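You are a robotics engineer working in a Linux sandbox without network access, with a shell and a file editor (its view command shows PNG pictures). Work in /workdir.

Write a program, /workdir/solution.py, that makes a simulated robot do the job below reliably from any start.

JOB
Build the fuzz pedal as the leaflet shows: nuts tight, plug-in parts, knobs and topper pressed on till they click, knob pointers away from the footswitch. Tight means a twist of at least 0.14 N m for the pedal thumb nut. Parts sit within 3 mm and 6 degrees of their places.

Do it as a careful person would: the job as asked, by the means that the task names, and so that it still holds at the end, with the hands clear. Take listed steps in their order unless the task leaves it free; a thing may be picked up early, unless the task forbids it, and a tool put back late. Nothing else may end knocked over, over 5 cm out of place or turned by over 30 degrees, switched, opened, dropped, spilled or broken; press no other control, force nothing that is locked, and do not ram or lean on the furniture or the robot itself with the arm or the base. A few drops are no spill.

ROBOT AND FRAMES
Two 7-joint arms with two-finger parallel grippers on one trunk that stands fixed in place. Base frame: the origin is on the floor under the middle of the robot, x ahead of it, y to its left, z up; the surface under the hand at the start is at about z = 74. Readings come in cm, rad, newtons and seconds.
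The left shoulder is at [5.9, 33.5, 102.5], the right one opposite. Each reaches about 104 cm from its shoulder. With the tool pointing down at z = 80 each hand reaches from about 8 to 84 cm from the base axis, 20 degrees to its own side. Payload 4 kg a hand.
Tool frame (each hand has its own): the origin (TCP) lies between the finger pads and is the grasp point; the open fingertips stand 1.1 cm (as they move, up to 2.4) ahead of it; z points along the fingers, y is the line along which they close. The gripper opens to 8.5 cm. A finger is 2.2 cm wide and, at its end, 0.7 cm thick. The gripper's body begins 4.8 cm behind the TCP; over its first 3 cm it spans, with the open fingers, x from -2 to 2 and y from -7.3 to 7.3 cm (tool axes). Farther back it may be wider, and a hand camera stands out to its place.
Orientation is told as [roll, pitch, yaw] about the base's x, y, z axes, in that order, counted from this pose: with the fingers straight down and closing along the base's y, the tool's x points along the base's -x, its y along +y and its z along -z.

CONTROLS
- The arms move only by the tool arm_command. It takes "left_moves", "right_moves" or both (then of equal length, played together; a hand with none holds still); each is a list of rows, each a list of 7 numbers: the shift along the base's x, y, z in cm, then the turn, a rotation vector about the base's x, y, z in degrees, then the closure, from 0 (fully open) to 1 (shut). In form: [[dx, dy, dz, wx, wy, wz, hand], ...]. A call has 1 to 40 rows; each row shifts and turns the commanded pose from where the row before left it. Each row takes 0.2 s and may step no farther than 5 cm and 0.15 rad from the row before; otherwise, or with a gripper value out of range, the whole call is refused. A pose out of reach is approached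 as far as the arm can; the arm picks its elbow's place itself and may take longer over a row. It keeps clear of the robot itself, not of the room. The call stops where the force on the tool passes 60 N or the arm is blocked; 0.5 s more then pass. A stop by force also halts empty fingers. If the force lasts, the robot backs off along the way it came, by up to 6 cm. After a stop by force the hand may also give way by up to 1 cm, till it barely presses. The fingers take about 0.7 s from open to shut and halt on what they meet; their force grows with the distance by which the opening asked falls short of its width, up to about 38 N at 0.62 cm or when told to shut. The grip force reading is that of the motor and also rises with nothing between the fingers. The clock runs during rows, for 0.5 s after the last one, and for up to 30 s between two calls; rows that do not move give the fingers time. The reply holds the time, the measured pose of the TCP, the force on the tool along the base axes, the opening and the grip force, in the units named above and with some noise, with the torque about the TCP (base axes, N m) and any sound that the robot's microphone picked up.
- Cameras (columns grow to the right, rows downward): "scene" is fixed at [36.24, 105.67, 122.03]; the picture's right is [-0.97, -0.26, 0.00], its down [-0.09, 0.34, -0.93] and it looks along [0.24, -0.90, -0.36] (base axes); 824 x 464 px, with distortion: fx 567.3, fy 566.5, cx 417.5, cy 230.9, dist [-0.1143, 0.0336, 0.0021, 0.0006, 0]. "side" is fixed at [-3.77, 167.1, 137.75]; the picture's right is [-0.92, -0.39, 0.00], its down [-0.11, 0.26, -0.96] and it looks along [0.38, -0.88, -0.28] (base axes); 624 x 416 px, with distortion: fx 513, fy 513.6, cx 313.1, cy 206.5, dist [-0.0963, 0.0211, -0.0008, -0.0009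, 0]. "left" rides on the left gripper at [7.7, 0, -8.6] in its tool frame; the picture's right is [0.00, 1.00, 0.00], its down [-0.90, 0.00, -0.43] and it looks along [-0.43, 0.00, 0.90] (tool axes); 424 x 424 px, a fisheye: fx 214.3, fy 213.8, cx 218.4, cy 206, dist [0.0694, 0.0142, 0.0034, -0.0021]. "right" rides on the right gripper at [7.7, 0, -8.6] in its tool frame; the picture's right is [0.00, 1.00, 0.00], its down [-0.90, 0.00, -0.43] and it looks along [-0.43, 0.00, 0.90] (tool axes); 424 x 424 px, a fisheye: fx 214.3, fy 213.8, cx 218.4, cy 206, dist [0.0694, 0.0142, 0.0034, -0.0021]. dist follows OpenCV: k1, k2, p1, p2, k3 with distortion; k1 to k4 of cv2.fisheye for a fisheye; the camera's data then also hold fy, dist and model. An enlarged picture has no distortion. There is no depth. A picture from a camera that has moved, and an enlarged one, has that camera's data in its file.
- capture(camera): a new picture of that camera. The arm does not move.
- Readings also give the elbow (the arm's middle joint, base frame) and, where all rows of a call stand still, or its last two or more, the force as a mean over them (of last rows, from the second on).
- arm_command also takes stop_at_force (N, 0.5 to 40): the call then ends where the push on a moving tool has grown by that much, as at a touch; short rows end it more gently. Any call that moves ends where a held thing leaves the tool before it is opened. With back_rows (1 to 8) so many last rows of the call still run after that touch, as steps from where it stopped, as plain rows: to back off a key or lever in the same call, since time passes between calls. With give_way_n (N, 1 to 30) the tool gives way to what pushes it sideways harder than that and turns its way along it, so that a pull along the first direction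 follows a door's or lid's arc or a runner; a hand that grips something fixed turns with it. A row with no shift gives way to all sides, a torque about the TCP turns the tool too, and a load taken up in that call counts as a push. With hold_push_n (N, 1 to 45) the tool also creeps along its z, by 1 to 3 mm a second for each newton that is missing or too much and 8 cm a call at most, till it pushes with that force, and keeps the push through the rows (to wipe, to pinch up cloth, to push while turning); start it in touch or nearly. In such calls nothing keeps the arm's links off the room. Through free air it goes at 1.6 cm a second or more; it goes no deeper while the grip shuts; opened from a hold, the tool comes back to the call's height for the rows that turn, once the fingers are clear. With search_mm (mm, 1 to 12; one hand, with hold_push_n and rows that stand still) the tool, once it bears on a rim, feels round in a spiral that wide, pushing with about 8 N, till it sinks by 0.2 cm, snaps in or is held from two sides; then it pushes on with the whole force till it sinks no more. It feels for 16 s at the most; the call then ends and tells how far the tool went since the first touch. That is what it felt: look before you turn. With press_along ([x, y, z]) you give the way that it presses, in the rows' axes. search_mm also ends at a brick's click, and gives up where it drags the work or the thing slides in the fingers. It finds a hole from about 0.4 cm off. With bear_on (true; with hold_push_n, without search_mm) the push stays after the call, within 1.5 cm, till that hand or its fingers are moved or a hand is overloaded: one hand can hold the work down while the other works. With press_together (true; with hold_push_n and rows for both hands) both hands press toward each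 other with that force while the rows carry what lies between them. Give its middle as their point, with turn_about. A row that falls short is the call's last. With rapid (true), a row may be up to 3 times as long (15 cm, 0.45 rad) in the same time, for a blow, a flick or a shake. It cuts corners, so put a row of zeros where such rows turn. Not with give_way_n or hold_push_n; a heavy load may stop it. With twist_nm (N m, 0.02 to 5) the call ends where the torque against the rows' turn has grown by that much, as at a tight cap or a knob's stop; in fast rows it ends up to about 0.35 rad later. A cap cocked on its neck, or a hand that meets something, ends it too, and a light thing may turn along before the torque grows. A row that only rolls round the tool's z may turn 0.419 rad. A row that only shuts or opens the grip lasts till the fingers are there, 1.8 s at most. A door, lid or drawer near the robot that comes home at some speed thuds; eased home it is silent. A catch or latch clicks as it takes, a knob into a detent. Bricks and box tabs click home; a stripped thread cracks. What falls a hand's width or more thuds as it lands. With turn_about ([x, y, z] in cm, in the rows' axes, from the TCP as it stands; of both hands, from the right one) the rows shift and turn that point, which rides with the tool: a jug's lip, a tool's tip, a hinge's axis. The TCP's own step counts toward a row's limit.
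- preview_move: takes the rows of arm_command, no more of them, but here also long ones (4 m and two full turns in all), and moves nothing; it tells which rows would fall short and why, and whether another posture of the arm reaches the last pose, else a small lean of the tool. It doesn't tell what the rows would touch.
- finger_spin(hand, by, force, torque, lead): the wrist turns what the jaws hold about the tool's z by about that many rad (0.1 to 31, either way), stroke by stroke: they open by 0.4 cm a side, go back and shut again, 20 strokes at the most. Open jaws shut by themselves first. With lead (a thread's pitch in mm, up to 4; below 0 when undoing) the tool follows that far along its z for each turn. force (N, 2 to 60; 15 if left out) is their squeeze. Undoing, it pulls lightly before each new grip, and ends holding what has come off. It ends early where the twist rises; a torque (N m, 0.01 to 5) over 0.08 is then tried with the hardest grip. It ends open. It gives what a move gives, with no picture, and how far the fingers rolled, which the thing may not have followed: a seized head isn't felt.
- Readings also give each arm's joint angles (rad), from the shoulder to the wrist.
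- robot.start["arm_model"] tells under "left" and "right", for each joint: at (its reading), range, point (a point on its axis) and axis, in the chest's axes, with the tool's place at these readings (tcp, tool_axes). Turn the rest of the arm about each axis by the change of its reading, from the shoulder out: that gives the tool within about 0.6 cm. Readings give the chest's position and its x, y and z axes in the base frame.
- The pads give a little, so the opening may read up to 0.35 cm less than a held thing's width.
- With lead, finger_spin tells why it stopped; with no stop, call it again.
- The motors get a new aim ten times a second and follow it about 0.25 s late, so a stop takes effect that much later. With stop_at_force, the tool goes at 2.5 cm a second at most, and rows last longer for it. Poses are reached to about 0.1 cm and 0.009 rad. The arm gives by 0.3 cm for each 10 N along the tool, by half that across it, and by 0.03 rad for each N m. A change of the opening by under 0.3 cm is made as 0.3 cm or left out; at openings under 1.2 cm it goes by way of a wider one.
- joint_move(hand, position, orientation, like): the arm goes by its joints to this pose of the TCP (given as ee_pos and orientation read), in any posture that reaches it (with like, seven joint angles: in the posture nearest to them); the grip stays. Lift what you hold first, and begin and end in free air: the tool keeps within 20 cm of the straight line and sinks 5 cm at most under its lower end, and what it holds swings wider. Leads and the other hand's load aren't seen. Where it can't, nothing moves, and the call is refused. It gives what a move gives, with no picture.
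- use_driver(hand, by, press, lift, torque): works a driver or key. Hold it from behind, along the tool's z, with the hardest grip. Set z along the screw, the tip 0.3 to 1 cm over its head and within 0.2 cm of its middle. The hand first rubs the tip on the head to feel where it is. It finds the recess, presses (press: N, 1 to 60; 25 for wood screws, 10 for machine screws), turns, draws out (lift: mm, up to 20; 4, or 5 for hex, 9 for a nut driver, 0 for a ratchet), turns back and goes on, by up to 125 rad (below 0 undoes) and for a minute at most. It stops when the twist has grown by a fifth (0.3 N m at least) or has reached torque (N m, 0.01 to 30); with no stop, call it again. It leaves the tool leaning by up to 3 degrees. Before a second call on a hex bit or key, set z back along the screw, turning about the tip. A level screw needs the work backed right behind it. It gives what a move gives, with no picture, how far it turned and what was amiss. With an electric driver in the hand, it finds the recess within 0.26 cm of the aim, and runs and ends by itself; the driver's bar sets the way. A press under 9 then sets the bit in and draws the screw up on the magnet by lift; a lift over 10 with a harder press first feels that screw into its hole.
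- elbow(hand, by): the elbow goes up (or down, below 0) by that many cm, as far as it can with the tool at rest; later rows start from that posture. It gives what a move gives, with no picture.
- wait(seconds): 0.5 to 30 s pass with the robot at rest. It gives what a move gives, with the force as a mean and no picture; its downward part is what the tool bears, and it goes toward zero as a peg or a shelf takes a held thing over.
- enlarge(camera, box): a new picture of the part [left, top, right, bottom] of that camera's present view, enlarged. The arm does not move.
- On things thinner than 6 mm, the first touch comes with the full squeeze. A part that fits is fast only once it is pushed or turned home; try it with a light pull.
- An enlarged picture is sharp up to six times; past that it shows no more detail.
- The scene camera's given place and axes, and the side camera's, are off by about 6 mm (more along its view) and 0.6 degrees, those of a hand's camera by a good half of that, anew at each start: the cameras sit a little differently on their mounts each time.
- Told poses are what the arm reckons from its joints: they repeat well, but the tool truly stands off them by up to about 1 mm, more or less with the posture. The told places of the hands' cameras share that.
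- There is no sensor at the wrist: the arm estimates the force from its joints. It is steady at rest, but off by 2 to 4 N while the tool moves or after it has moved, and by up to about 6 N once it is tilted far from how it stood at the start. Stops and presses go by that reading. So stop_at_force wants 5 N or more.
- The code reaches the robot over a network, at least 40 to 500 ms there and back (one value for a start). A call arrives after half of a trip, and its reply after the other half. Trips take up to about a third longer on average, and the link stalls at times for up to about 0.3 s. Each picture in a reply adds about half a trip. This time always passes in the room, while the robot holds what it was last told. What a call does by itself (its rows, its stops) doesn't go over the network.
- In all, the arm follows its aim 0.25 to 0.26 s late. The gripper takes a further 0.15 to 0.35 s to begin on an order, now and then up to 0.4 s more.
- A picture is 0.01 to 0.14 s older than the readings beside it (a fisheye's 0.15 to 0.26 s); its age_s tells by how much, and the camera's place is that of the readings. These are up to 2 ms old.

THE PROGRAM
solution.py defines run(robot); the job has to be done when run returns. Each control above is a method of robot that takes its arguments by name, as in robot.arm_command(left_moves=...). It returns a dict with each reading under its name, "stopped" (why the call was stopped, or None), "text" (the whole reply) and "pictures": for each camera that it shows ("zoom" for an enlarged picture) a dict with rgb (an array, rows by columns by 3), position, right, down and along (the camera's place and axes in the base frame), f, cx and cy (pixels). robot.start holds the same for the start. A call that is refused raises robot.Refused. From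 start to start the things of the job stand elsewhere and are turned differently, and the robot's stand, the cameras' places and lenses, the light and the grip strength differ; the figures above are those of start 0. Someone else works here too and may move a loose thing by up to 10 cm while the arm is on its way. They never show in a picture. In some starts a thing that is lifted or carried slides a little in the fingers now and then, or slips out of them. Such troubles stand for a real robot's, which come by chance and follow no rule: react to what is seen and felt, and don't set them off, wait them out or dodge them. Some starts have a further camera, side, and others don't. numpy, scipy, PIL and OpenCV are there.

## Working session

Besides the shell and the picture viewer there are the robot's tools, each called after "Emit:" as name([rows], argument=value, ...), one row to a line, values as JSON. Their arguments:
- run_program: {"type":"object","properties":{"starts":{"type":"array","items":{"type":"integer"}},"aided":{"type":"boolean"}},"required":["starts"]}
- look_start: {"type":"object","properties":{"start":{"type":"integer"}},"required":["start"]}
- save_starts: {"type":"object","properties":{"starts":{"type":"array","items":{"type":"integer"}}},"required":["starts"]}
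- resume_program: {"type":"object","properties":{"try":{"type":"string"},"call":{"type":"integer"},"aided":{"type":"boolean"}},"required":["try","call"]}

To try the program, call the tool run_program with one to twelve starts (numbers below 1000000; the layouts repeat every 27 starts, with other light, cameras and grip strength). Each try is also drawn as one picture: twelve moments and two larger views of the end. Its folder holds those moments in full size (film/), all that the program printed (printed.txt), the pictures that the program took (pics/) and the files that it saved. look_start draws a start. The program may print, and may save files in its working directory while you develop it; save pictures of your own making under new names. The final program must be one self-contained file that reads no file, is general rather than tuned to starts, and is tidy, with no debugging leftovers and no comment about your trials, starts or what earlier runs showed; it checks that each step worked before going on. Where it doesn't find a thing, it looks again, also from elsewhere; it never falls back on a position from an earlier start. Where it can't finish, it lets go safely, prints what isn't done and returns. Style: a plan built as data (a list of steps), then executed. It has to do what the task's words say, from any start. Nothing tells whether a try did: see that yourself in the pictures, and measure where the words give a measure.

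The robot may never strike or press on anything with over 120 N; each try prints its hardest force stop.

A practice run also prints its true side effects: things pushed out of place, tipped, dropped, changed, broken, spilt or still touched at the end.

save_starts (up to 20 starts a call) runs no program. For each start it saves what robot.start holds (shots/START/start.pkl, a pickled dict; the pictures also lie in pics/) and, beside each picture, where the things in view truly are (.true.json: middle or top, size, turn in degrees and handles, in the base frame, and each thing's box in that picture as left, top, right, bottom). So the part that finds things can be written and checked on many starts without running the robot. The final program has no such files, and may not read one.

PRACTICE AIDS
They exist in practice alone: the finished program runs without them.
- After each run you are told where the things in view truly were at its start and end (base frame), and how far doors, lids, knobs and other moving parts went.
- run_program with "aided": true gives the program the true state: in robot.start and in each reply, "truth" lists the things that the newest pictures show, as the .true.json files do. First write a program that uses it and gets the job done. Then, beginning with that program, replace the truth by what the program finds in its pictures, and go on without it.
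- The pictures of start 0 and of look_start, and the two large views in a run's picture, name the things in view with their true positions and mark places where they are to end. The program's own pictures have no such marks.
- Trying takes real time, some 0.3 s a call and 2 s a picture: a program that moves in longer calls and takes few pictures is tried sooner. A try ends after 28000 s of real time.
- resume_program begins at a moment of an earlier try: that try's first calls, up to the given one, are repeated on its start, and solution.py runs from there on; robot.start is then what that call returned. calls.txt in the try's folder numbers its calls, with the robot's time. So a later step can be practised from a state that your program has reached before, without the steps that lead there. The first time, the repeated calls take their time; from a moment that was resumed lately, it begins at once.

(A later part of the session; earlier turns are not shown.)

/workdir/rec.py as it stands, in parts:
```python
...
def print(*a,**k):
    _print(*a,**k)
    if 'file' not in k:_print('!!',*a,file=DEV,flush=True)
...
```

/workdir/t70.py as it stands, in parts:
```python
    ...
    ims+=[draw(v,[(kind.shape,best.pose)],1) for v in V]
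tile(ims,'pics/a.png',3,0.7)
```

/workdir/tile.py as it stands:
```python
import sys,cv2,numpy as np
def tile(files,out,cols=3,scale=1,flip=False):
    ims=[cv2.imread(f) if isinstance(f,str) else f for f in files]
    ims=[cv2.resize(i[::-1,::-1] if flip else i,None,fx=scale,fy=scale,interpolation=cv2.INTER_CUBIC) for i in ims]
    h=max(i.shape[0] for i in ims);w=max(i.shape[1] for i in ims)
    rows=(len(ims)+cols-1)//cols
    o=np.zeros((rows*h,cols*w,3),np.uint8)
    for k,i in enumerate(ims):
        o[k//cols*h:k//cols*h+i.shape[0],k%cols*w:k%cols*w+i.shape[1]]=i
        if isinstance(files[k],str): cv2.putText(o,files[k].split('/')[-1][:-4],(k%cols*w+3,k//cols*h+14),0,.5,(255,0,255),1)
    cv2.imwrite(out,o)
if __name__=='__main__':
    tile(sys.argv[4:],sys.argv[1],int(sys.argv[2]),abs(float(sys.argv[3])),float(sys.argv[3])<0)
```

Emit:
run_program(starts=[200,201,202,203,204,205,206,207,208,209,210,211])

```text
start 200: the program ran to its end; ended at 2534 s after 941 calls; force stops 0; side effects: none; picture: runs/033_start200/film.png
truly, at the start (base frame, cm): pedal base middle [72.5, -2.5, 78.3], turned -90.0 degrees; board spacer middle [54.8, 43.7, 74.6], turned 82.0 degrees; board spacer middle [67.1, 44.9, 74.6], turned 141.0 degrees; board spacer middle [52.0, 29.0, 74.6], turned -95.0 degrees; board spacer middle [55.4, 10.8, 75.7], turned -18.0 degrees; fuzz circuit board middle [74.0, 14.5, 78.3], turned -90.0 degrees; block battery middle [52.2, -10.3, 75.7], turned -62.0 degrees; pedal wall frame middle [73.5, -20.0, 77.1], turned -90.0 degrees; pedal face plate middle [74.0, 30.5, 77.3], turned -90.0 degrees; germanium transistor middle [56.2, 6.5, 75.6], turned 152.0 degrees; clipping module middle [51.2, -6.1, 74.6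], turned 115.0 degrees; pedal thumb nut middle [62.8, 7.1, 75.7], turned 42.0 degrees; pedal thumb nut middle [50.2, -20.5, 74.6], turned -9.0 degrees; pedal thumb nut middle [53.1, 3.2, 75.7], turned -82.0 degrees; pedal thumb nut middle [60.9, -0.6, 75.7], turned 146.0 degrees; pedal knob middle [75.5, -33.0, 76.0], turned -50.0 degrees
truly, at the end (base frame, cm): pedal base middle [72.4, -2.2, 78.3], turned -90.0 degrees; board spacer middle [65.5, -7.2, 76.8], turned -172.0 degrees; board spacer middle [79.5, -7.2, 76.8], turned -8.0 degrees; board spacer middle [79.4, 2.8, 76.8], turned -81.0 degrees; fuzz circuit board middle [72.5, -2.1, 79.7], turned -90.0 degrees; block battery middle [70.0, -2.2, 78.4], turned 91.0 degrees; pedal wall frame middle [72.5, -2.2, 78.2], turned -89.0 degrees; pedal face plate middle [72.5, -2.2, 81.4], turned -90.0 degrees; clipping module middle [73.1, -2.2, 78.6], turned -90.0 degrees; pedal thumb nut middle [65.4, 2.8, 81.1], turned 44.0 degrees; pedal thumb nut middle [79.4, -7.2, 81.1], turned 89.0 degrees; pedal thumb nut middle [79.4, 2.8, 81.1], turned -107.0 degrees; pedal thumb nut middle [65.4, -7.2, 81.1], turned 52.0 degrees; pedal knob middle [76.1, 1.3, 81.6], turned -89.0 degrees; pedal knob middle [76.1, -2.1, 81.6], turned -90.0 degrees; pedal knob middle [76.1, -5.5, 81.6], turned -90.0 degrees
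Trying to lay the spacer: the left hand was stopped on its way: stopped in row 14 (left hand): the held thing left the tool; the commanded pose is now the measured one.
Trying to tuck in the battery: the left hand was stopped on its way: stopped in row 6 (left hand): the held thing left the tool; the commanded pose is now the measured one.
The pedal is built.

start 201: the program ran to its end; ended at 2780 s after 1110 calls; force stops 0; side effects: none; picture: runs/033_start201/film.png
truly, at the start (base frame, cm): pedal base middle [72.5, -7.5, 78.3], turned -90.0 degrees; board spacer middle [53.3, 33.7, 74.6], turned 104.0 degrees; board spacer middle [63.3, 34.0, 74.6], turned -76.0 degrees; board spacer middle [52.0, 19.6, 74.6], turned 4.0 degrees; board spacer middle [58.2, 5.3, 75.7], turned 148.0 degrees; fuzz circuit board middle [74.0, 9.5, 78.3], turned -90.0 degrees; block battery middle [53.2, -19.5, 75.9], turned -91.0 degrees; pedal wall frame middle [73.5, -25.0, 77.1], turned -90.0 degrees; pedal face plate middle [74.0, 25.5, 77.3], turned -90.0 degrees; germanium transistor middle [53.3, -25.4, 75.6], turned 150.0 degrees; clipping module middle [78.1, -41.6, 75.7], turned 168.0 degrees; pedal thumb nut middle [62.3, 12.4, 75.7], turned -151.0 degrees; pedal thumb nut middle [62.9, 1.7, 75.7], turned -79.0 degrees; pedal thumb nut middle [57.9, 10.4, 75.7], turned 138.0 degrees; pedal thumb nut middle [50.3, -12.8, 74.6], turned -70.0 degrees; pedal knob middle [86.8, -36.7, 74.9], turned 129.0 degrees
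truly, at the end (base frame, cm): pedal base middle [72.6, -7.1, 78.3], turned -89.0 degrees; board spacer middle [65.7, -12.1, 76.8], turned -45.0 degrees; board spacer middle [65.6, -2.1, 76.8], turned 162.0 degrees; board spacer middle [79.7, -12.0, 76.8], turned 51.0 degrees; board spacer middle [79.6, -2.0, 76.8], turned 83.0 degrees; fuzz circuit board middle [72.6, -7.0, 79.7], turned -89.0 degrees; block battery middle [70.0, -7.0, 78.4], turned -89.0 degrees; pedal wall frame middle [72.5, -7.1, 78.2], turned -89.0 degrees; pedal face plate middle [72.6, -7.1, 81.4], turned -90.0 degrees; germanium transistor middle [73.2, -2.8, 78.6], turned 2.0 degrees; clipping module middle [73.2, -7.0, 78.6], turned 91.0 degrees; pedal thumb nut middle [65.6, -2.2, 81.1], turned -5.0 degrees; pedal thumb nut middle [65.7, -12.2, 81.1], turned 73.0 degrees; pedal thumb nut middle [79.6, -2.0, 81.1], turned 112.0 degrees; pedal thumb nut middle [79.7, -12.0, 81.1], turned -104.0 degrees; pedal knob middle [76.2, -3.6, 81.6], turned -89.0 degrees
Trying to press the transistor: the right hand was stopped on its way: stopped in row 9 (right hand): the held thing left the tool; the commanded pose is now the measured one.
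Trying to tuck in the battery: the battery does not go into its cradle.
Trying to screw the thumb nut: the thumb nut did not come up: stopped in row 3 (left hand): the held thing left the tool; the commanded pose is now the measured one.
Trying to screw the thumb nut: the left hand was stopped on its way: stopped in row 11 (left hand): the held thing left the tool; the commanded pose is now the measured one.
Trying to press the topper: the right hand was stopped on its way: stopped in row 8 (right hand): the held thing left the tool; the commanded pose is now the measured one.
Trying to press the teal knob: the teal knob does not click home.
The pedal is built.

start 202: the program ran to its end; ended at 1539 s after 744 calls; force stops 0; side effects: none; picture: runs/033_start202/film.png
truly, at the start (base frame, cm): pedal base middle [72.5, -12.5, 78.3], turned -90.0 degrees; board spacer middle [60.6, 39.2, 74.6], turned -35.0 degrees; board spacer middle [57.7, 32.1, 74.6], turned 86.0 degrees; board spacer middle [57.5, 14.9, 75.7], turned -90.0 degrees; board spacer middle [60.8, -7.8, 75.7], turned -16.0 degrees; fuzz circuit board middle [74.0, 4.5, 78.3], turned -90.0 degrees; block battery middle [50.3, -35.5, 75.3], turned 80.0 degrees; pedal wall frame middle [73.5, -30.0, 77.1], turned -90.0 degrees; pedal face plate middle [74.0, 20.5, 77.3], turned -90.0 degrees; germanium transistor middle [61.7, 1.9, 75.6], turned -10.0 degrees; germanium transistor middle [60.3, -16.0, 75.6], turned 110.0 degrees; clipping module middle [59.3, -22.8, 75.9], turned 75.0 degrees; pedal thumb nut middle [53.6, -8.5, 75.7], turned -73.0 degrees; pedal thumb nut middle [54.6, 0.2, 75.7], turned 7.0 degrees; pedal thumb nut middle [54.0, -22.8, 75.7], turned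 -16.0 degrees; pedal thumb nut middle [56.0, -16.7, 75.7], turned 95.0 degrees
truly, at the end (base frame, cm): pedal base middle [72.8, -12.5, 78.3], turned -90.0 degrees; board spacer middle [65.9, -17.6, 76.8], turned -150.0 degrees; board spacer middle [65.9, -7.6, 76.8], turned 77.0 degrees; board spacer middle [79.9, -17.6, 76.8], turned -158.0 degrees; board spacer middle [79.9, -7.6, 76.8], turned -9.0 degrees; fuzz circuit board middle [72.9, -12.6, 79.7], turned -90.0 degrees; block battery middle [70.4, -12.6, 78.4], turned 90.0 degrees; pedal wall frame middle [72.1, -12.6, 78.9], turned -90.0 degrees; pedal face plate middle [75.4, 8.8, 77.2], turned -90.0 degrees; germanium transistor middle [73.5, -8.4, 78.6], turned 166.0 degrees; germanium transistor middle [73.5, -16.8, 78.6], turned -134.0 degrees; clipping module middle [73.5, -12.5, 78.6], turned 91.0 degrees; pedal thumb nut middle [53.8, -8.5, 75.7], turned -73.0 degrees; pedal thumb nut middle [54.8, 0.2, 75.7], turned 7.0 degrees; pedal thumb nut middle [54.1, -22.8, 75.7], turned -16.0 degrees; pedal thumb nut middle [56.2, -16.7, 75.7], turned 95.0 degrees
Trying to press the transistor: the transistor did not come up: stopped in row 3 (right hand): the held thing left the tool; the commanded pose is now the measured one.
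Trying to lay the face plate: the face plate does not go into its seat.
Trying to lay the face plate: the face plate does not go into its seat.
Trying to lay the face plate: the face plate does not go into its seat.
Trying to lay the face plate: the face plate does not go into its seat.
Trying to lay the face plate: the face plate does not go into its seat.
Trying to lay the face plate: the face plate does not go into its seat.
Trying to lay the face plate: the face plate does not go into its seat.
Trying to lay the face plate: the face plate does not go into its seat.
Not done: lay the face plate; screw the thumb nut; screw the thumb nut; screw the thumb nut; screw the thumb nut; slide back; press the topper; straighten the topper; press the black knob; straighten the black knob; press the teal knob; straighten the teal knob; press the red knob; straighten the red knob.

start 203: the program ran to its end; ended at 2824 s after 937 calls; force stops 0; side effects: none; picture: runs/033_start203/film.png
truly, at the start (base frame, cm): pedal base middle [72.5, 7.5, 78.3], turned -90.0 degrees; board spacer middle [60.2, 46.1, 75.7], turned 151.0 degrees; board spacer middle [60.9, 42.5, 75.7], turned 146.0 degrees; board spacer middle [54.0, 34.9, 75.7], turned 34.0 degrees; board spacer middle [61.1, 24.9, 75.7], turned -64.0 degrees; fuzz circuit board middle [74.0, 24.5, 78.3], turned -90.0 degrees; block battery middle [55.2, -19.1, 75.9], turned 25.0 degrees; pedal wall frame middle [73.5, -10.0, 77.1], turned -90.0 degrees; pedal face plate middle [74.0, 40.5, 77.3], turned -90.0 degrees; germanium transistor middle [52.3, 1.9, 74.5], turned -93.0 degrees; germanium transistor middle [61.0, -5.2, 75.6], turned -70.0 degrees; clipping module middle [54.6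, -4.8, 75.8], turned -94.0 degrees; pedal thumb nut middle [60.1, 33.1, 75.7], turned 43.0 degrees; pedal thumb nut middle [58.0, 19.9, 75.7], turned -131.0 degrees; pedal thumb nut middle [58.5, 2.7, 75.7], turned 171.0 degrees; pedal thumb nut middle [53.4, 28.2, 75.7], turned 107.0 degrees
truly, at the end (base frame, cm): pedal base middle [72.7, 7.4, 78.3], turned -90.0 degrees; board spacer middle [65.7, 2.4, 76.8], turned 93.0 degrees; board spacer middle [65.7, 12.3, 76.8], turned 144.0 degrees; board spacer middle [79.7, 2.4, 76.8], turned -64.0 degrees; board spacer middle [79.7, 12.4, 76.8], turned -57.0 degrees; fuzz circuit board middle [72.7, 7.4, 79.7], turned -90.0 degrees; block battery middle [70.1, 7.3, 78.4], turned 90.0 degrees; pedal wall frame middle [72.6, 7.4, 78.2], turned -90.0 degrees; pedal face plate middle [72.7, 7.3, 81.4], turned -90.0 degrees; germanium transistor middle [73.2, 3.2, 78.6], turned -107.0 degrees; germanium transistor middle [73.3, 11.6, 78.6], turned 106.0 degrees; clipping module middle [73.3, 7.4, 78.6], turned 91.0 degrees; pedal thumb nut middle [79.7, 12.3, 81.1], turned 25.0 degrees; pedal thumb nut middle [65.7, 12.4, 81.1], turned 177.0 degrees; pedal thumb nut middle [65.6, 2.4, 81.1], turned 159.0 degrees; pedal thumb nut middle [79.6, 2.3, 81.1], turned -114.0 degrees
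Trying to screw the thumb nut: the thumb nut is no longer where it was.
The pedal is built.

start 204: the program ran to its end; ended at 2636 s after 901 calls; force stops 0; side effects: none; picture: runs/033_start204/film.png
truly, at the start (base frame, cm): pedal base middle [72.5, -2.5, 78.3], turned -90.0 degrees; board spacer middle [53.1, 33.5, 75.7], turned -25.0 degrees; board spacer middle [64.4, 41.8, 74.6], turned -103.0 degrees; board spacer middle [54.7, 25.2, 75.7], turned 159.0 degrees; board spacer middle [53.5, 13.4, 75.7], turned 35.0 degrees; fuzz circuit board middle [74.0, 14.5, 78.3], turned -90.0 degrees; block battery middle [60.7, -11.1, 75.9], turned 77.0 degrees; pedal wall frame middle [73.5, -20.0, 77.1], turned -90.0 degrees; pedal face plate middle [74.0, 30.5, 77.3], turned -90.0 degrees; germanium transistor middle [54.6, -0.3, 75.6], turned 37.0 degrees; germanium transistor middle [54.4, -4.1, 75.6], turned -83.0 degrees; clipping module middle [60.9, -22.3, 75.7], turned 153.0 degrees; pedal thumb nut middle [54.4, -10.1, 75.7], turned 39.0 degrees; pedal thumb nut middle [52.0, 19.7, 75.0], turned 94.0 degrees; pedal thumb nut middle [53.9, -19.8, 75.7], turned 8.0 degrees; pedal thumb nut middle [52.0, 3.3, 74.9], turned 160.0 degrees
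truly, at the end (base frame, cm): pedal base middle [72.6, -2.2, 78.3], turned -90.0 degrees; board spacer middle [65.6, 2.8, 76.8], turned -20.0 degrees; board spacer middle [65.7, -7.2, 76.8], turned 97.0 degrees; board spacer middle [79.7, -7.1, 76.8], turned 140.0 degrees; board spacer middle [79.6, 2.9, 76.8], turned 63.0 degrees; fuzz circuit board middle [72.6, -2.2, 79.7], turned -89.0 degrees; block battery middle [70.1, -2.2, 78.4], turned 91.0 degrees; pedal wall frame middle [72.7, -2.3, 78.2], turned -89.0 degrees; pedal face plate middle [72.6, -2.3, 81.4], turned -90.0 degrees; germanium transistor middle [73.2, 2.0, 78.6], turned 101.0 degrees; clipping module middle [73.2, -2.2, 78.6], turned 91.0 degrees; pedal thumb nut middle [65.6, -7.2, 81.1], turned -20.0 degrees; pedal thumb nut middle [79.6, 2.8, 81.1], turned 76.0 degrees; pedal thumb nut middle [79.6, -7.2, 81.1], turned 136.0 degrees; pedal thumb nut middle [65.6, 2.8, 81.1], turned 82.0 degrees; pedal knob middle [76.2, 1.2, 81.6], turned -90.0 degrees
Trying to lay the spacer: the spacer is no longer where it was.
Trying to screw the thumb nut: the nut did not come tight on the face plate.
Trying to screw the thumb nut: the thumb nut did not come up: stopped in row 3 (right hand): the held thing left the tool; the commanded pose is now the measured one.
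The pedal is built.

start 205: the program ran to its end; ended at 3087 s after 1164 calls; force stops 0; side effects: none; picture: runs/033_start205/film.png
truly, at the start (base frame, cm): pedal base middle [72.5, -2.5, 78.3], turned -90.0 degrees; board spacer middle [65.3, 43.7, 74.6], turned -126.0 degrees; board spacer middle [69.1, 45.4, 74.6], turned 136.0 degrees; board spacer middle [52.3, 29.3, 74.6], turned 31.0 degrees; board spacer middle [63.7, 15.5, 75.7], turned 113.0 degrees; fuzz circuit board middle [74.0, 14.5, 78.3], turned -90.0 degrees; block battery middle [57.8, -29.5, 75.9], turned -90.0 degrees; pedal wall frame middle [73.5, -20.0, 77.1], turned -90.0 degrees; pedal face plate middle [74.0, 30.5, 77.3], turned -90.0 degrees; germanium transistor middle [51.2, -0.7, 74.5], turned 140.0 degrees; germanium transistor middle [63.8, 11.8, 75.6], turned 87.0 degrees; clipping module middle [61.2, -3.9, 75.7], turned 136.0 degrees; pedal thumb nut middle [53.5, 6.1, 75.7], turned -36.0 degrees; pedal thumb nut middle [56.4, 14.2, 75.7], turned -119.0 degrees; pedal thumb nut middle [55.9, 0.2, 75.7], turned 121.0 degrees; pedal thumb nut middle [59.2, -24.5, 75.7], turned -88.0 degrees
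truly, at the end (base frame, cm): pedal base middle [72.3, -2.2, 78.3], turned -90.0 degrees; board spacer middle [65.4, 2.8, 76.8], turned -6.0 degrees; board spacer middle [65.3, -7.1, 76.8], turned 111.0 degrees; board spacer middle [79.3, -7.2, 76.8], turned 154.0 degrees; board spacer middle [79.4, 2.8, 76.8], turned 68.0 degrees; fuzz circuit board middle [72.3, -2.1, 79.7], turned -90.0 degrees; block battery middle [69.8, -2.1, 78.4], turned -90.0 degrees; pedal wall frame middle [72.2, -2.2, 78.2], turned -90.0 degrees; pedal face plate middle [72.3, -2.2, 81.4], turned -90.0 degrees; germanium transistor middle [72.9, -6.3, 78.6], turned 134.0 degrees; clipping module middle [72.9, -2.1, 78.6], turned -90.0 degrees; pedal thumb nut middle [65.3, 2.8, 81.1], turned -179.0 degrees; pedal thumb nut middle [79.3, -7.2, 81.1], turned -158.0 degrees; pedal thumb nut middle [65.3, -7.2, 81.1], turned -65.0 degrees; pedal thumb nut middle [79.3, 2.8, 81.1], turned 3.0 degrees; pedal knob middle [76.0, 1.2, 81.6], turned -90.0 degrees
Trying to lay the spacer: the right hand was stopped on its way: stopped in row 17 (right hand): the held thing left the tool; the commanded pose is now the measured one.
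Trying to press the module: the left hand was stopped on its way: stopped in row 38 (left hand): the held thing left the tool; the commanded pose is now the measured one.
Trying to press the transistor: the right hand was stopped on its way: stopped in row 6 (right hand): the held thing left the tool; the commanded pose is now the measured one.
Trying to screw the thumb nut: the thumb nut did not come up: None.
Trying to press the teal knob: the left hand was stopped on its way: stopped in row 24 (left hand): the held thing left the tool; the commanded pose is now the measured one.
The pedal is built.

start 206: the program ran to its end; ended at 2328 s after 872 calls; force stops 0; side effects: none; picture: runs/033_start206/film.png
truly, at the start (base frame, cm): pedal base middle [72.5, -7.5, 78.3], turned -90.0 degrees; board spacer middle [62.8, 26.0, 75.7], turned 127.0 degrees; board spacer middle [69.5, 38.5, 74.6], turned -22.0 degrees; board spacer middle [51.3, 27.3, 74.6], turned -14.0 degrees; board spacer middle [60.9, 16.7, 75.7], turned 16.0 degrees; fuzz circuit board middle [74.0, 9.5, 78.3], turned -90.0 degrees; block battery middle [51.9, -7.0, 75.6], turned -60.0 degrees; pedal wall frame middle [73.5, -25.0, 77.1], turned -90.0 degrees; pedal face plate middle [74.0, 25.5, 77.3], turned -90.0 degrees; germanium transistor middle [59.7, 4.0, 75.6], turned -93.0 degrees; germanium transistor middle [62.2, -20.6, 75.6], turned 167.0 degrees; clipping module middle [61.7, -5.9, 75.7], turned -100.0 degrees; pedal thumb nut middle [58.2, 12.8, 75.7], turned -131.0 degrees; pedal thumb nut middle [57.6, -10.9, 75.7], turned 78.0 degrees; pedal thumb nut middle [62.5, -30.3, 75.7], turned 17.0 degrees; pedal thumb nut middle [53.2, -20.8, 75.7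], turned -91.0 degrees
truly, at the end (base frame, cm): pedal base middle [72.5, -7.1, 78.3], turned -89.0 degrees; board spacer middle [79.6, -12.1, 76.8], turned 82.0 degrees; board spacer middle [65.6, -12.2, 76.8], turned 17.0 degrees; board spacer middle [65.5, -2.2, 76.8], turned -82.0 degrees; fuzz circuit board middle [72.6, -7.1, 79.7], turned -89.0 degrees; block battery middle [70.1, -7.1, 78.5], turned -89.0 degrees; pedal wall frame middle [72.6, -7.1, 78.2], turned -90.0 degrees; pedal face plate middle [72.6, -7.1, 81.5], turned -90.0 degrees; clipping module middle [73.2, -7.1, 78.6], turned 90.0 degrees; pedal thumb nut middle [79.6, -12.1, 81.1], turned -62.0 degrees; pedal thumb nut middle [65.6, -12.2, 81.2], turned -99.0 degrees; pedal thumb nut middle [79.5, -2.1, 81.1], turned -154.0 degrees; pedal thumb nut middle [65.5, -2.2, 81.2], turned -111.0 degrees; pedal knob middle [76.1, -3.6, 81.6], turned -90.0 degrees; pedal knob middle [76.2, -7.0, 81.6], turned -89.0 degrees; pedal knob middle [76.2, -10.4, 81.6], turned -90.0 degrees
Trying to press the transistor: the right hand was stopped on its way: stopped in row 3 (right hand): the held thing left the tool; the commanded pose is now the measured one.
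Trying to screw the thumb nut: the thumb nut did not come up: stopped in row 3 (right hand): the held thing left the tool; the commanded pose is now the measured one.
The pedal is built.

start 207: the program ran to its end; ended at 2268 s after 787 calls; force stops 0; side effects: none; picture: runs/033_start207/film.png
truly, at the start (base frame, cm): pedal base middle [72.5, -2.5, 78.3], turned -90.0 degrees; board spacer middle [70.7, 43.6, 74.6], turned 167.0 degrees; board spacer middle [61.9, 32.3, 75.7], turned -102.0 degrees; board spacer middle [61.5, 27.8, 75.7], turned -52.0 degrees; board spacer middle [51.6, 2.4, 74.6], turned 85.0 degrees; fuzz circuit board middle [74.0, 14.5, 78.3], turned -90.0 degrees; block battery middle [60.2, -11.5, 75.9], turned 90.0 degrees; pedal wall frame middle [73.5, -20.0, 77.1], turned -90.0 degrees; pedal face plate middle [74.0, 30.5, 77.3], turned -90.0 degrees; germanium transistor middle [60.9, 13.1, 75.6], turned -32.0 degrees; germanium transistor middle [59.5, 8.5, 75.6], turned -2.0 degrees; clipping module middle [51.1, -6.3, 74.6], turned 47.0 degrees; pedal thumb nut middle [61.3, 0.8, 75.7], turned -174.0 degrees; pedal thumb nut middle [53.8, 22.2, 75.7], turned -114.0 degrees; pedal thumb nut middle [59.9, -21.6, 75.7], turned 45.0 degrees; pedal thumb nut middle [57.2, 15.2, 75.7], turned 140.0 degrees
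truly, at the end (base frame, cm): pedal base middle [72.5, -2.3, 78.3], turned -89.0 degrees; board spacer middle [65.6, -7.4, 76.8], turned 169.0 degrees; board spacer middle [65.5, 2.6, 76.8], turned -58.0 degrees; board spacer middle [79.6, -7.2, 76.8], turned -101.0 degrees; board spacer middle [79.5, 2.8, 76.8], turned -131.0 degrees; fuzz circuit board middle [72.6, -2.3, 79.7], turned -89.0 degrees; block battery middle [70.0, -2.3, 78.4], turned 91.0 degrees; pedal wall frame middle [72.5, -2.4, 78.2], turned -90.0 degrees; pedal face plate middle [72.5, -2.4, 81.5], turned -90.0 degrees; clipping module middle [73.2, -2.4, 78.6], turned 91.0 degrees; pedal thumb nut middle [65.5, -7.4, 81.1], turned -103.0 degrees; pedal thumb nut middle [79.4, 2.8, 81.2], turned 95.0 degrees; pedal thumb nut middle [65.4, 2.6, 81.1], turned 95.0 degrees; pedal thumb nut middle [79.5, -7.2, 81.2], turned 52.0 degrees; pedal knob middle [76.1, 1.1, 81.6], turned -90.0 degrees; pedal knob middle [76.2, -2.3, 81.6], turned -91.0 degrees
The pedal is built.

start 208: the program ran to its end; ended at 2360 s after 881 calls; force stops 0; side effects: none; picture: runs/033_start208/film.png
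truly, at the start (base frame, cm): pedal base middle [69.4, -2.3, 78.3], turned -90.0 degrees; board spacer middle [53.0, 38.7, 74.6], turned -156.0 degrees; board spacer middle [61.1, 47.6, 74.6], turned -122.0 degrees; board spacer middle [54.1, 28.0, 75.7], turned 85.0 degrees; board spacer middle [63.8, 15.0, 75.7], turned -105.0 degrees; fuzz circuit board middle [74.0, 14.5, 78.3], turned -90.0 degrees; block battery middle [56.1, -29.5, 75.9], turned 159.0 degrees; pedal wall frame middle [73.5, -20.0, 77.1], turned -90.0 degrees; pedal face plate middle [74.0, 30.5, 77.3], turned -90.0 degrees; germanium transistor middle [53.4, 8.9, 75.6], turned 62.0 degrees; germanium transistor middle [53.7, -6.8, 75.6], turned 168.0 degrees; clipping module middle [53.0, -20.5, 75.7], turned 76.0 degrees; pedal thumb nut middle [60.0, -14.6, 75.7], turned -171.0 degrees; pedal thumb nut middle [53.2, 18.0, 75.7], turned -60.0 degrees; pedal thumb nut middle [57.4, -5.6, 75.7], turned 99.0 degrees; pedal thumb nut middle [61.2, 10.1, 75.7], turned -151.0 degrees
truly, at the end (base frame, cm): pedal base middle [69.2, -1.9, 78.3], turned -90.0 degrees; board spacer middle [62.3, 3.2, 76.8], turned -24.0 degrees; board spacer middle [62.2, -6.9, 76.8], turned 117.0 degrees; board spacer middle [76.3, -6.9, 76.8], turned 104.0 degrees; board spacer middle [76.2, 3.2, 76.8], turned -135.0 degrees; fuzz circuit board middle [69.3, -1.9, 79.7], turned -90.0 degrees; block battery middle [66.8, -1.8, 78.4], turned 90.0 degrees; pedal wall frame middle [69.4, -1.9, 78.2], turned -90.0 degrees; pedal face plate middle [69.2, -2.0, 81.4], turned -90.0 degrees; clipping module middle [69.9, -1.9, 78.6], turned 90.0 degrees; pedal thumb nut middle [76.2, -6.9, 81.1], turned -46.0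 degrees; pedal thumb nut middle [76.2, 3.1, 81.1], turned 53.0 degrees; pedal thumb nut middle [62.2, -6.9, 81.1], turned 12.0 degrees; pedal thumb nut middle [62.2, 3.1, 81.1], turned -104.0 degrees; pedal knob middle [72.9, 1.5, 81.6], turned -91.0 degrees; pedal knob middle [72.9, -1.9, 81.6], turned -90.0 degrees
Trying to lay the spacer: the spacer is no longer where it was.
The pedal is built.

start 209: the program ran to its end; ended at 2416 s after 854 calls; force stops 0; side effects: none; picture: runs/033_start209/film.png
truly, at the start (base frame, cm): pedal base middle [69.2, -9.0, 78.3], turned 96.0 degrees; board spacer middle [60.1, 26.7, 75.7], turned -57.0 degrees; board spacer middle [67.0, 41.4, 74.6], turned -39.0 degrees; board spacer middle [51.4, 30.5, 74.6], turned -86.0 degrees; board spacer middle [60.3, 11.2, 75.7], turned -6.0 degrees; fuzz circuit board middle [74.0, 9.5, 78.3], turned -90.0 degrees; block battery middle [61.0, -23.8, 75.9], turned 0.0 degrees; pedal wall frame middle [73.5, -25.0, 77.1], turned -90.0 degrees; pedal face plate middle [74.0, 25.5, 77.3], turned -90.0 degrees; germanium transistor middle [63.8, 15.2, 75.6], turned -45.0 degrees; germanium transistor middle [52.3, -29.8, 74.8], turned 177.0 degrees; clipping module middle [54.1, -34.5, 75.7], turned 179.0 degrees; pedal thumb nut middle [52.1, -11.9, 74.8], turned 12.0 degrees; pedal thumb nut middle [62.7, 7.3, 75.7], turned -20.0 degrees; pedal thumb nut middle [53.3, -17.9, 75.7], turned 129.0 degrees; pedal thumb nut middle [53.4, 3.2, 75.7], turned -72.0 degrees
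truly, at the end (base frame, cm): pedal base middle [69.4, -9.0, 78.3], turned 97.0 degrees; board spacer middle [77.0, -13.1, 76.8], turned -111.0 degrees; board spacer middle [63.1, -14.7, 76.8], turned 175.0 degrees; board spacer middle [61.9, -4.8, 76.8], turned 159.0 degrees; board spacer middle [75.8, -3.2, 76.8], turned 35.0 degrees; fuzz circuit board middle [69.5, -8.9, 79.7], turned -83.0 degrees; block battery middle [67.0, -9.2, 78.5], turned -83.0 degrees; pedal wall frame middle [69.4, -8.9, 78.2], turned -84.0 degrees; pedal face plate middle [69.5, -9.0, 81.4], turned -83.0 degrees; germanium transistor middle [69.6, -4.7, 78.6], turned 77.0 degrees; germanium transistor middle [70.5, -13.1, 78.6], turned -74.0 degrees; clipping module middle [70.1, -8.8, 78.6], turned 97.0 degrees; pedal thumb nut middle [63.0, -14.8, 81.1], turned -66.0 degrees; pedal thumb nut middle [61.9, -4.8, 81.1], turned -72.0 degrees; pedal thumb nut middle [76.9, -13.2, 81.1], turned 119.0 degrees; pedal thumb nut middle [75.8, -3.2, 81.1], turned -159.0 degrees
The pedal is built.

start 210: the program ran to its end; ended at 2163 s after 799 calls; force stops 0; side effects: none; picture: runs/033_start210/film.png
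truly, at the start (base frame, cm): pedal base middle [72.5, -2.5, 78.3], turned -90.0 degrees; board spacer middle [55.2, 33.3, 75.7], turned 93.0 degrees; board spacer middle [52.6, 38.8, 74.6], turned 132.0 degrees; board spacer middle [58.1, 28.1, 75.7], turned -52.0 degrees; board spacer middle [53.6, 3.0, 75.7], turned 154.0 degrees; fuzz circuit board middle [74.0, 14.5, 78.3], turned -90.0 degrees; block battery middle [75.6, -34.9, 75.9], turned -123.0 degrees; pedal wall frame middle [73.5, -20.0, 77.1], turned -90.0 degrees; pedal face plate middle [74.0, 30.5, 77.3], turned -90.0 degrees; germanium transistor middle [53.8, -3.2, 75.6], turned -57.0 degrees; germanium transistor middle [52.9, 6.4, 75.6], turned 85.0 degrees; clipping module middle [56.6, 9.1, 75.7], turned -124.0 degrees; pedal thumb nut middle [53.8, -9.1, 75.7], turned -89.0 degrees; pedal thumb nut middle [60.7, 4.3, 75.7], turned 43.0 degrees; pedal thumb nut middle [60.8, 23.3, 75.7], turned 11.0 degrees; pedal thumb nut middle [54.4, -20.9, 75.7], turned 130.0 degrees
truly, at the end (base frame, cm): pedal base middle [72.7, -2.5, 78.3], turned -90.0 degrees; board spacer middle [65.8, 2.5, 76.8], turned 64.0 degrees; board spacer middle [65.8, -7.5, 76.8], turned -30.0 degrees; board spacer middle [79.8, -7.4, 76.8], turned -11.0 degrees; board spacer middle [79.8, 2.6, 76.8], turned -177.0 degrees; fuzz circuit board middle [72.8, -2.5, 79.7], turned -90.0 degrees; block battery middle [70.3, -2.5, 78.4], turned -90.0 degrees; pedal wall frame middle [72.7, -2.6, 78.2], turned -90.0 degrees; pedal face plate middle [72.8, -2.5, 81.4], turned -90.0 degrees; germanium transistor middle [73.4, 1.7, 78.5], turned 74.0 degrees; germanium transistor middle [73.4, -6.7, 78.6], turned -119.0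 degrees; clipping module middle [73.4, -2.5, 78.6], turned 90.0 degrees; pedal thumb nut middle [65.7, 2.5, 81.1], turned -70.0 degrees; pedal thumb nut middle [65.8, -7.5, 81.1], turned -20.0 degrees; pedal thumb nut middle [79.7, 2.6, 81.1], turned -53.0 degrees; pedal thumb nut middle [79.8, -7.4, 81.1], turned 23.0 degrees
The pedal is built.

start 211: the program ran to its end; ended at 4833 s after 1806 calls; force stops 0; side effects: fz nut3 on the floor; picture: runs/033_start211/film.png
truly, at the start (base frame, cm): pedal base middle [72.5, 2.5, 78.3], turned -90.0 degrees; board spacer middle [57.5, 42.7, 75.7], turned 107.0 degrees; board spacer middle [66.7, 48.0, 74.6], turned -94.0 degrees; board spacer middle [63.3, 30.1, 75.7], turned 69.0 degrees; board spacer middle [57.5, -3.2, 75.7], turned 163.0 degrees; fuzz circuit board middle [74.0, 19.5, 78.3], turned -90.0 degrees; block battery middle [57.8, -24.5, 75.9], turned -90.0 degrees; pedal wall frame middle [73.5, -15.0, 77.1], turned -90.0 degrees; pedal face plate middle [74.0, 35.5, 77.3], turned -90.0 degrees; germanium transistor middle [63.7, 14.6, 75.6], turned 149.0 degrees; clipping module middle [52.2, -23.2, 75.2], turned 152.0 degrees; pedal thumb nut middle [55.2, 19.5, 75.7], turned 146.0 degrees; pedal thumb nut middle [58.7, 24.7, 75.7], turned -20.0 degrees; pedal thumb nut middle [54.7, 26.9, 75.7], turned 164.0 degrees; pedal thumb nut middle [50.3, -9.8, 74.6], turned -156.0 degrees; pedal knob middle [80.1, -25.0, 76.0], turned -98.0 degrees
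truly, at the end (base frame, cm): 
Trying to press the transistor: the transistor is no longer where it was.
Trying to screw the thumb nut: the left hand was stopped on its way: stopped in row 9 (left hand): the held thing left the tool; the commanded pose is now the measured one.
Trying to screw the thumb nut: the left hand was stopped on its way: stopped in row 5 (left hand): the held thing left the tool; the commanded pose is now the measured one.
Trying to screw the thumb nut: the nut did not come tight on the face plate.
Trying to screw the thumb nut: the thumb nut is not to be seen between the fingers.
Trying to screw the thumb nut: no thumb nut is to be seen.
Trying to screw the thumb nut: no thumb nut is to be seen.
Trying to screw the thumb nut: no thumb nut is to be seen.
Trying to screw the thumb nut: no thumb nut is to be seen.
Trying to screw the thumb nut: no thumb nut is to be seen.
Trying to screw the thumb nut: no thumb nut is to be seen.
Trying to screw the thumb nut: no thumb nut is to be seen.
Trying to screw the thumb nut: no thumb nut is to be seen.
Not done: screw the thumb nut; slide back; press the topper; straighten the topper; press the black knob; straighten the black knob; press the teal knob; straighten the teal knob; press the red knob; straighten the red knob.
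```

```bash
cd /workdir; ls runs/033_start202 runs/033_start202/pics | head -30; head -c 1500 runs/033_start202/calls.txt; wc runs/033_start202/calls.txt; du -sh runs/033_start202; df -h /workdir | tail -1
```

```text
runs/033_start202:
calls.txt
film
film.png
pics
printed.txt
solution.py

runs/033_start202/pics:
000_left.json
000_left.png
000_right.json
000_right.png
000_scene.json
000_scene.png
000_side.json
000_side.png
005_zoom.json
005_zoom.png
009_zoom.json
009_zoom.png
014_zoom.json
014_zoom.png
018_zoom.json
018_zoom.png
020_zoom.json
020_zoom.png
023_zoom.json
023_zoom.png
025_zoom.json
1 5.0 s arm_command
2 6.7 s arm_command
3 7.7 s arm_command
4 7.8 s enlarge
5 9.5 s arm_command
6 10.6 s arm_command
7 10.7 s enlarge
8 16.1 s arm_command
9 17.7 s arm_command
10 18.7 s arm_command
11 18.9 s enlarge
12 20.4 s arm_command
13 21.4 s arm_command
14 21.7 s enlarge
15 23.8 s arm_command
16 23.9 s enlarge
17 26.9 s arm_command
18 27.0 s enlarge
19 29.7 s arm_command
20 29.9 s enlarge
21 32.8 s arm_command
22 32.9 s enlarge
23 35.7 s arm_command
24 35.8 s enlarge
25 38.8 s arm_command
26 38.9 s enlarge
27 42.8 s arm_command
28 44.7 s arm_command
29 44.8 s enlarge
30 47.8 s arm_command
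31 48.0 s enlarge
32 50.7 s arm_command
33 50.9 s enlarge
34 53.8 s arm_command
35 54.0 s enlarge
36 62.5 s arm_command
37 62.7 s enlarge
38 65.6 s arm_command
39 65.8 s enlarge
40 68.7 s arm_command
41 68.8 s enlarge
42 73.5 s arm_command
43 77.2 s arm_command
44 77.3 s enlarge
45 80.4 s arm_command
46 80.5 s enlarge
47 83.5 s arm_command
48 83.6 s enlarge
49 92.7 s arm_command
50 95.6 s arm_command
51 95.7 s enlarge
52 98.6 s arm_command
53 98.8 s enlarge
54 101.5 s arm_command
55 101.6 s enlarge
56 105.9 s arm_command
57 106.0 s enlarge
58 108.9 s arm_command
59 109.1 s enlarge
60 111.8 s arm_command
61 111.9 s enlarge
62 117.4 s arm_command
63 117.5 s enlarge
64 120.4 s arm_command
65 120.5 s enlarge
66 123.3 s arm_command
67 123.4 s enlarge
68 127.8 s arm_command
69 127.9 s enlarge
70 130.6 s arm_command
71 130.8 s enlarge
72 133.5 s arm_command
73 133.6 s enlarge
74 147.3 s arm_c  744  2976 17186 runs/033_start202/calls.txt
42M	runs/033_start202
/dev/vda        252G   18G   64G  22% /
```

View /workdir/runs/033_start202/film.png

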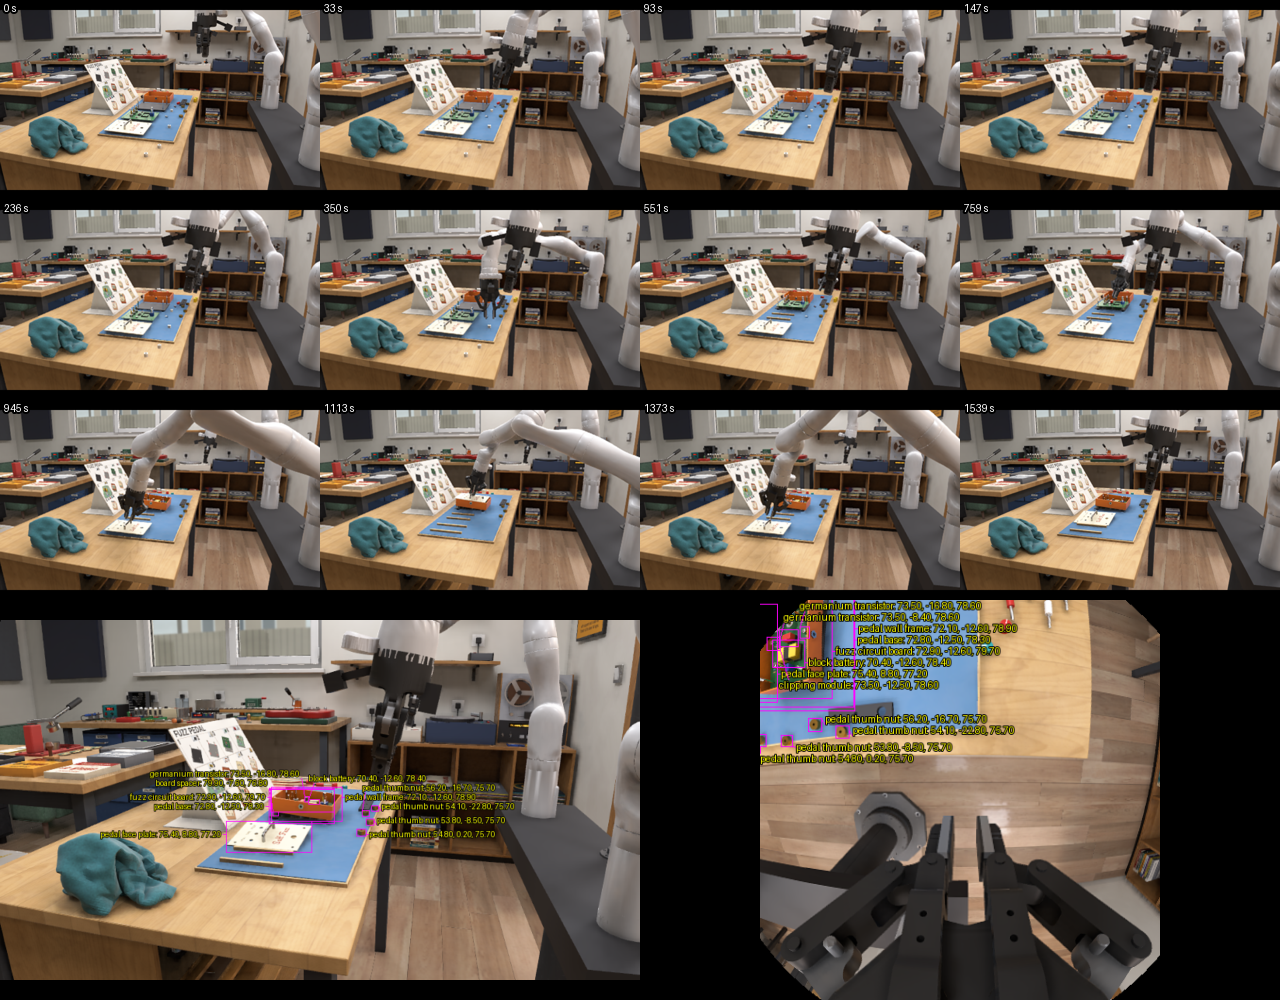

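```bash
cd /workdir && cat > zs.py <<'E'
"""python3 zs.py rundir first last [cols] [size]: sheet of the zoom pictures"""
import sys,glob,cv2,numpy as np
from tile import tile
d='runs/'+sys.argv[1];a,b=int(sys.argv[2]),int(sys.argv[3]);cols=int(sys.argv[4]) if len(sys.argv)>4 else 6;S=int(sys.argv[5]) if len(sys.argv)>5 else 220
F=sorted((int(f.split('/')[-1].split('_')[0]),f) for f in glob.glob(d+'/pics/*_zoom.png'))
ims=[]
for n,f in F:
    if a<=n<=b:
        im=cv2.resize(cv2.imread(f),(S,S),interpolation=cv2.INTER_AREA);im=(255*(im/255.)**.8).astype(np.uint8);cv2.putText(im,str(n),(3,14),0,.5,(255,0,255),1);ims.append(im)
tile(ims,'pics/a.png',cols,1);print(len(ims))
E
ls runs/033_start202/pics | grep png | tail -n +100 | tr '\n' ' ' | sed 's/_zoom.png//g'; cat runs/033_start202/pics/023_zoom.json; awk '$2>740 && $2<960' runs/033_start202/calls.txt | tr '\n' ';' | sed 's/ s arm_command/a/g; s/ s enlarge/E/g'
```

```text
314 320 321 322 335 337 339 340 342 349 355 357 359 361 363 372 374 376 378 380 389 390 391 401 404 406 407 409 411 419 420 421 435 437 439 440 444 451 457 459 461 465 472 473 474 489 491 493 494 497 499 505 515 518 520 528 547 553 555 562 580 586 588 595 614 620 622 628 646 652 654 662 680 686 689 696 714 720 723 730 750 752 754 756 758 761 764 766 768 770 772 774 781 799 {"position": [77.79, 42.08, 106.42], "right": [0.1207, -0.9927, -0.0022], "down": [-0.9756, -0.119, 0.1848], "along": [-0.1836, -0.0202, -0.9828], "f": 436.6, "cx": 202.3, "cy": 340.3, "age_s": 0.176}368 740.7a;369 742.0a;370 750.6a;371 753.7a;372 753.8E;373 754.1E;374 755.2E;375 756.4a;376 758.6a;377 760.5a;378 762.3a;379 763.7a;380 765.4a;381 767.0a;382 768.7a;383 770.3a;384 772.0a;385 773.2a;386 776.7a;387 776.8E;388 779.7a;389 779.9E;390 782.6a;391 782.7E;392 783.0E;393 796.4a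;394 803.2a;395 803.6E;396 805.6a;397 807.5a;398 809.1a;399 810.9a;400 812.1a;401 816.9a;402 817.0E;403 818.1a;404 819.5a;405 820.7a;406 822.0a;407 826.5a;408 826.6E;409 829.5a;410 829.6E;411 832.4a;412 832.6E;413 842.0a;414 848.0a;415 848.2E;416 850.2a;417 852.1a;418 853.7a;419 855.7a;420 856.9a;421 860.8a;422 860.9E;423 861.1E;424 862.3E;425 863.3a;426 865.6a;427 867.4a;428 869.2a;429 871.1a;430 872.3a;431 874.0a;432 875.6a;433 877.2a;434 878.9a;435 880.5a;436 882.2a;437 883.4a;438 886.3a;439 886.4E;440 889.3a;441 889.5E;442 892.2a;443 892.3E;444 892.6E;445 897.1a;446 897.2E;447 901.2a;448 901.5E;449 903.6a;450 905.2a;451 906.5a;452 907.7a;453 911.8a;454 911.9E;455 913.0a;456 915.5a;457 917.3a;458 918.8a;459 919.6a;460 923.4a;461 926.0a;462 927.3a;463 928.7a;464 928.9E;465 933.5a;466 938.3a;467 938.5E;468 943.1a;469 943.3E;470 945.4a;471 947.3a;472 948.9a;473 950.1a;474 951.4a;475 956.8a;476 957.0E;477 958.0a;478 959.9a;
```

```bash
cd /workdir && python3 zs.py 033_start202 489 530 4 320
```

```text
11
```

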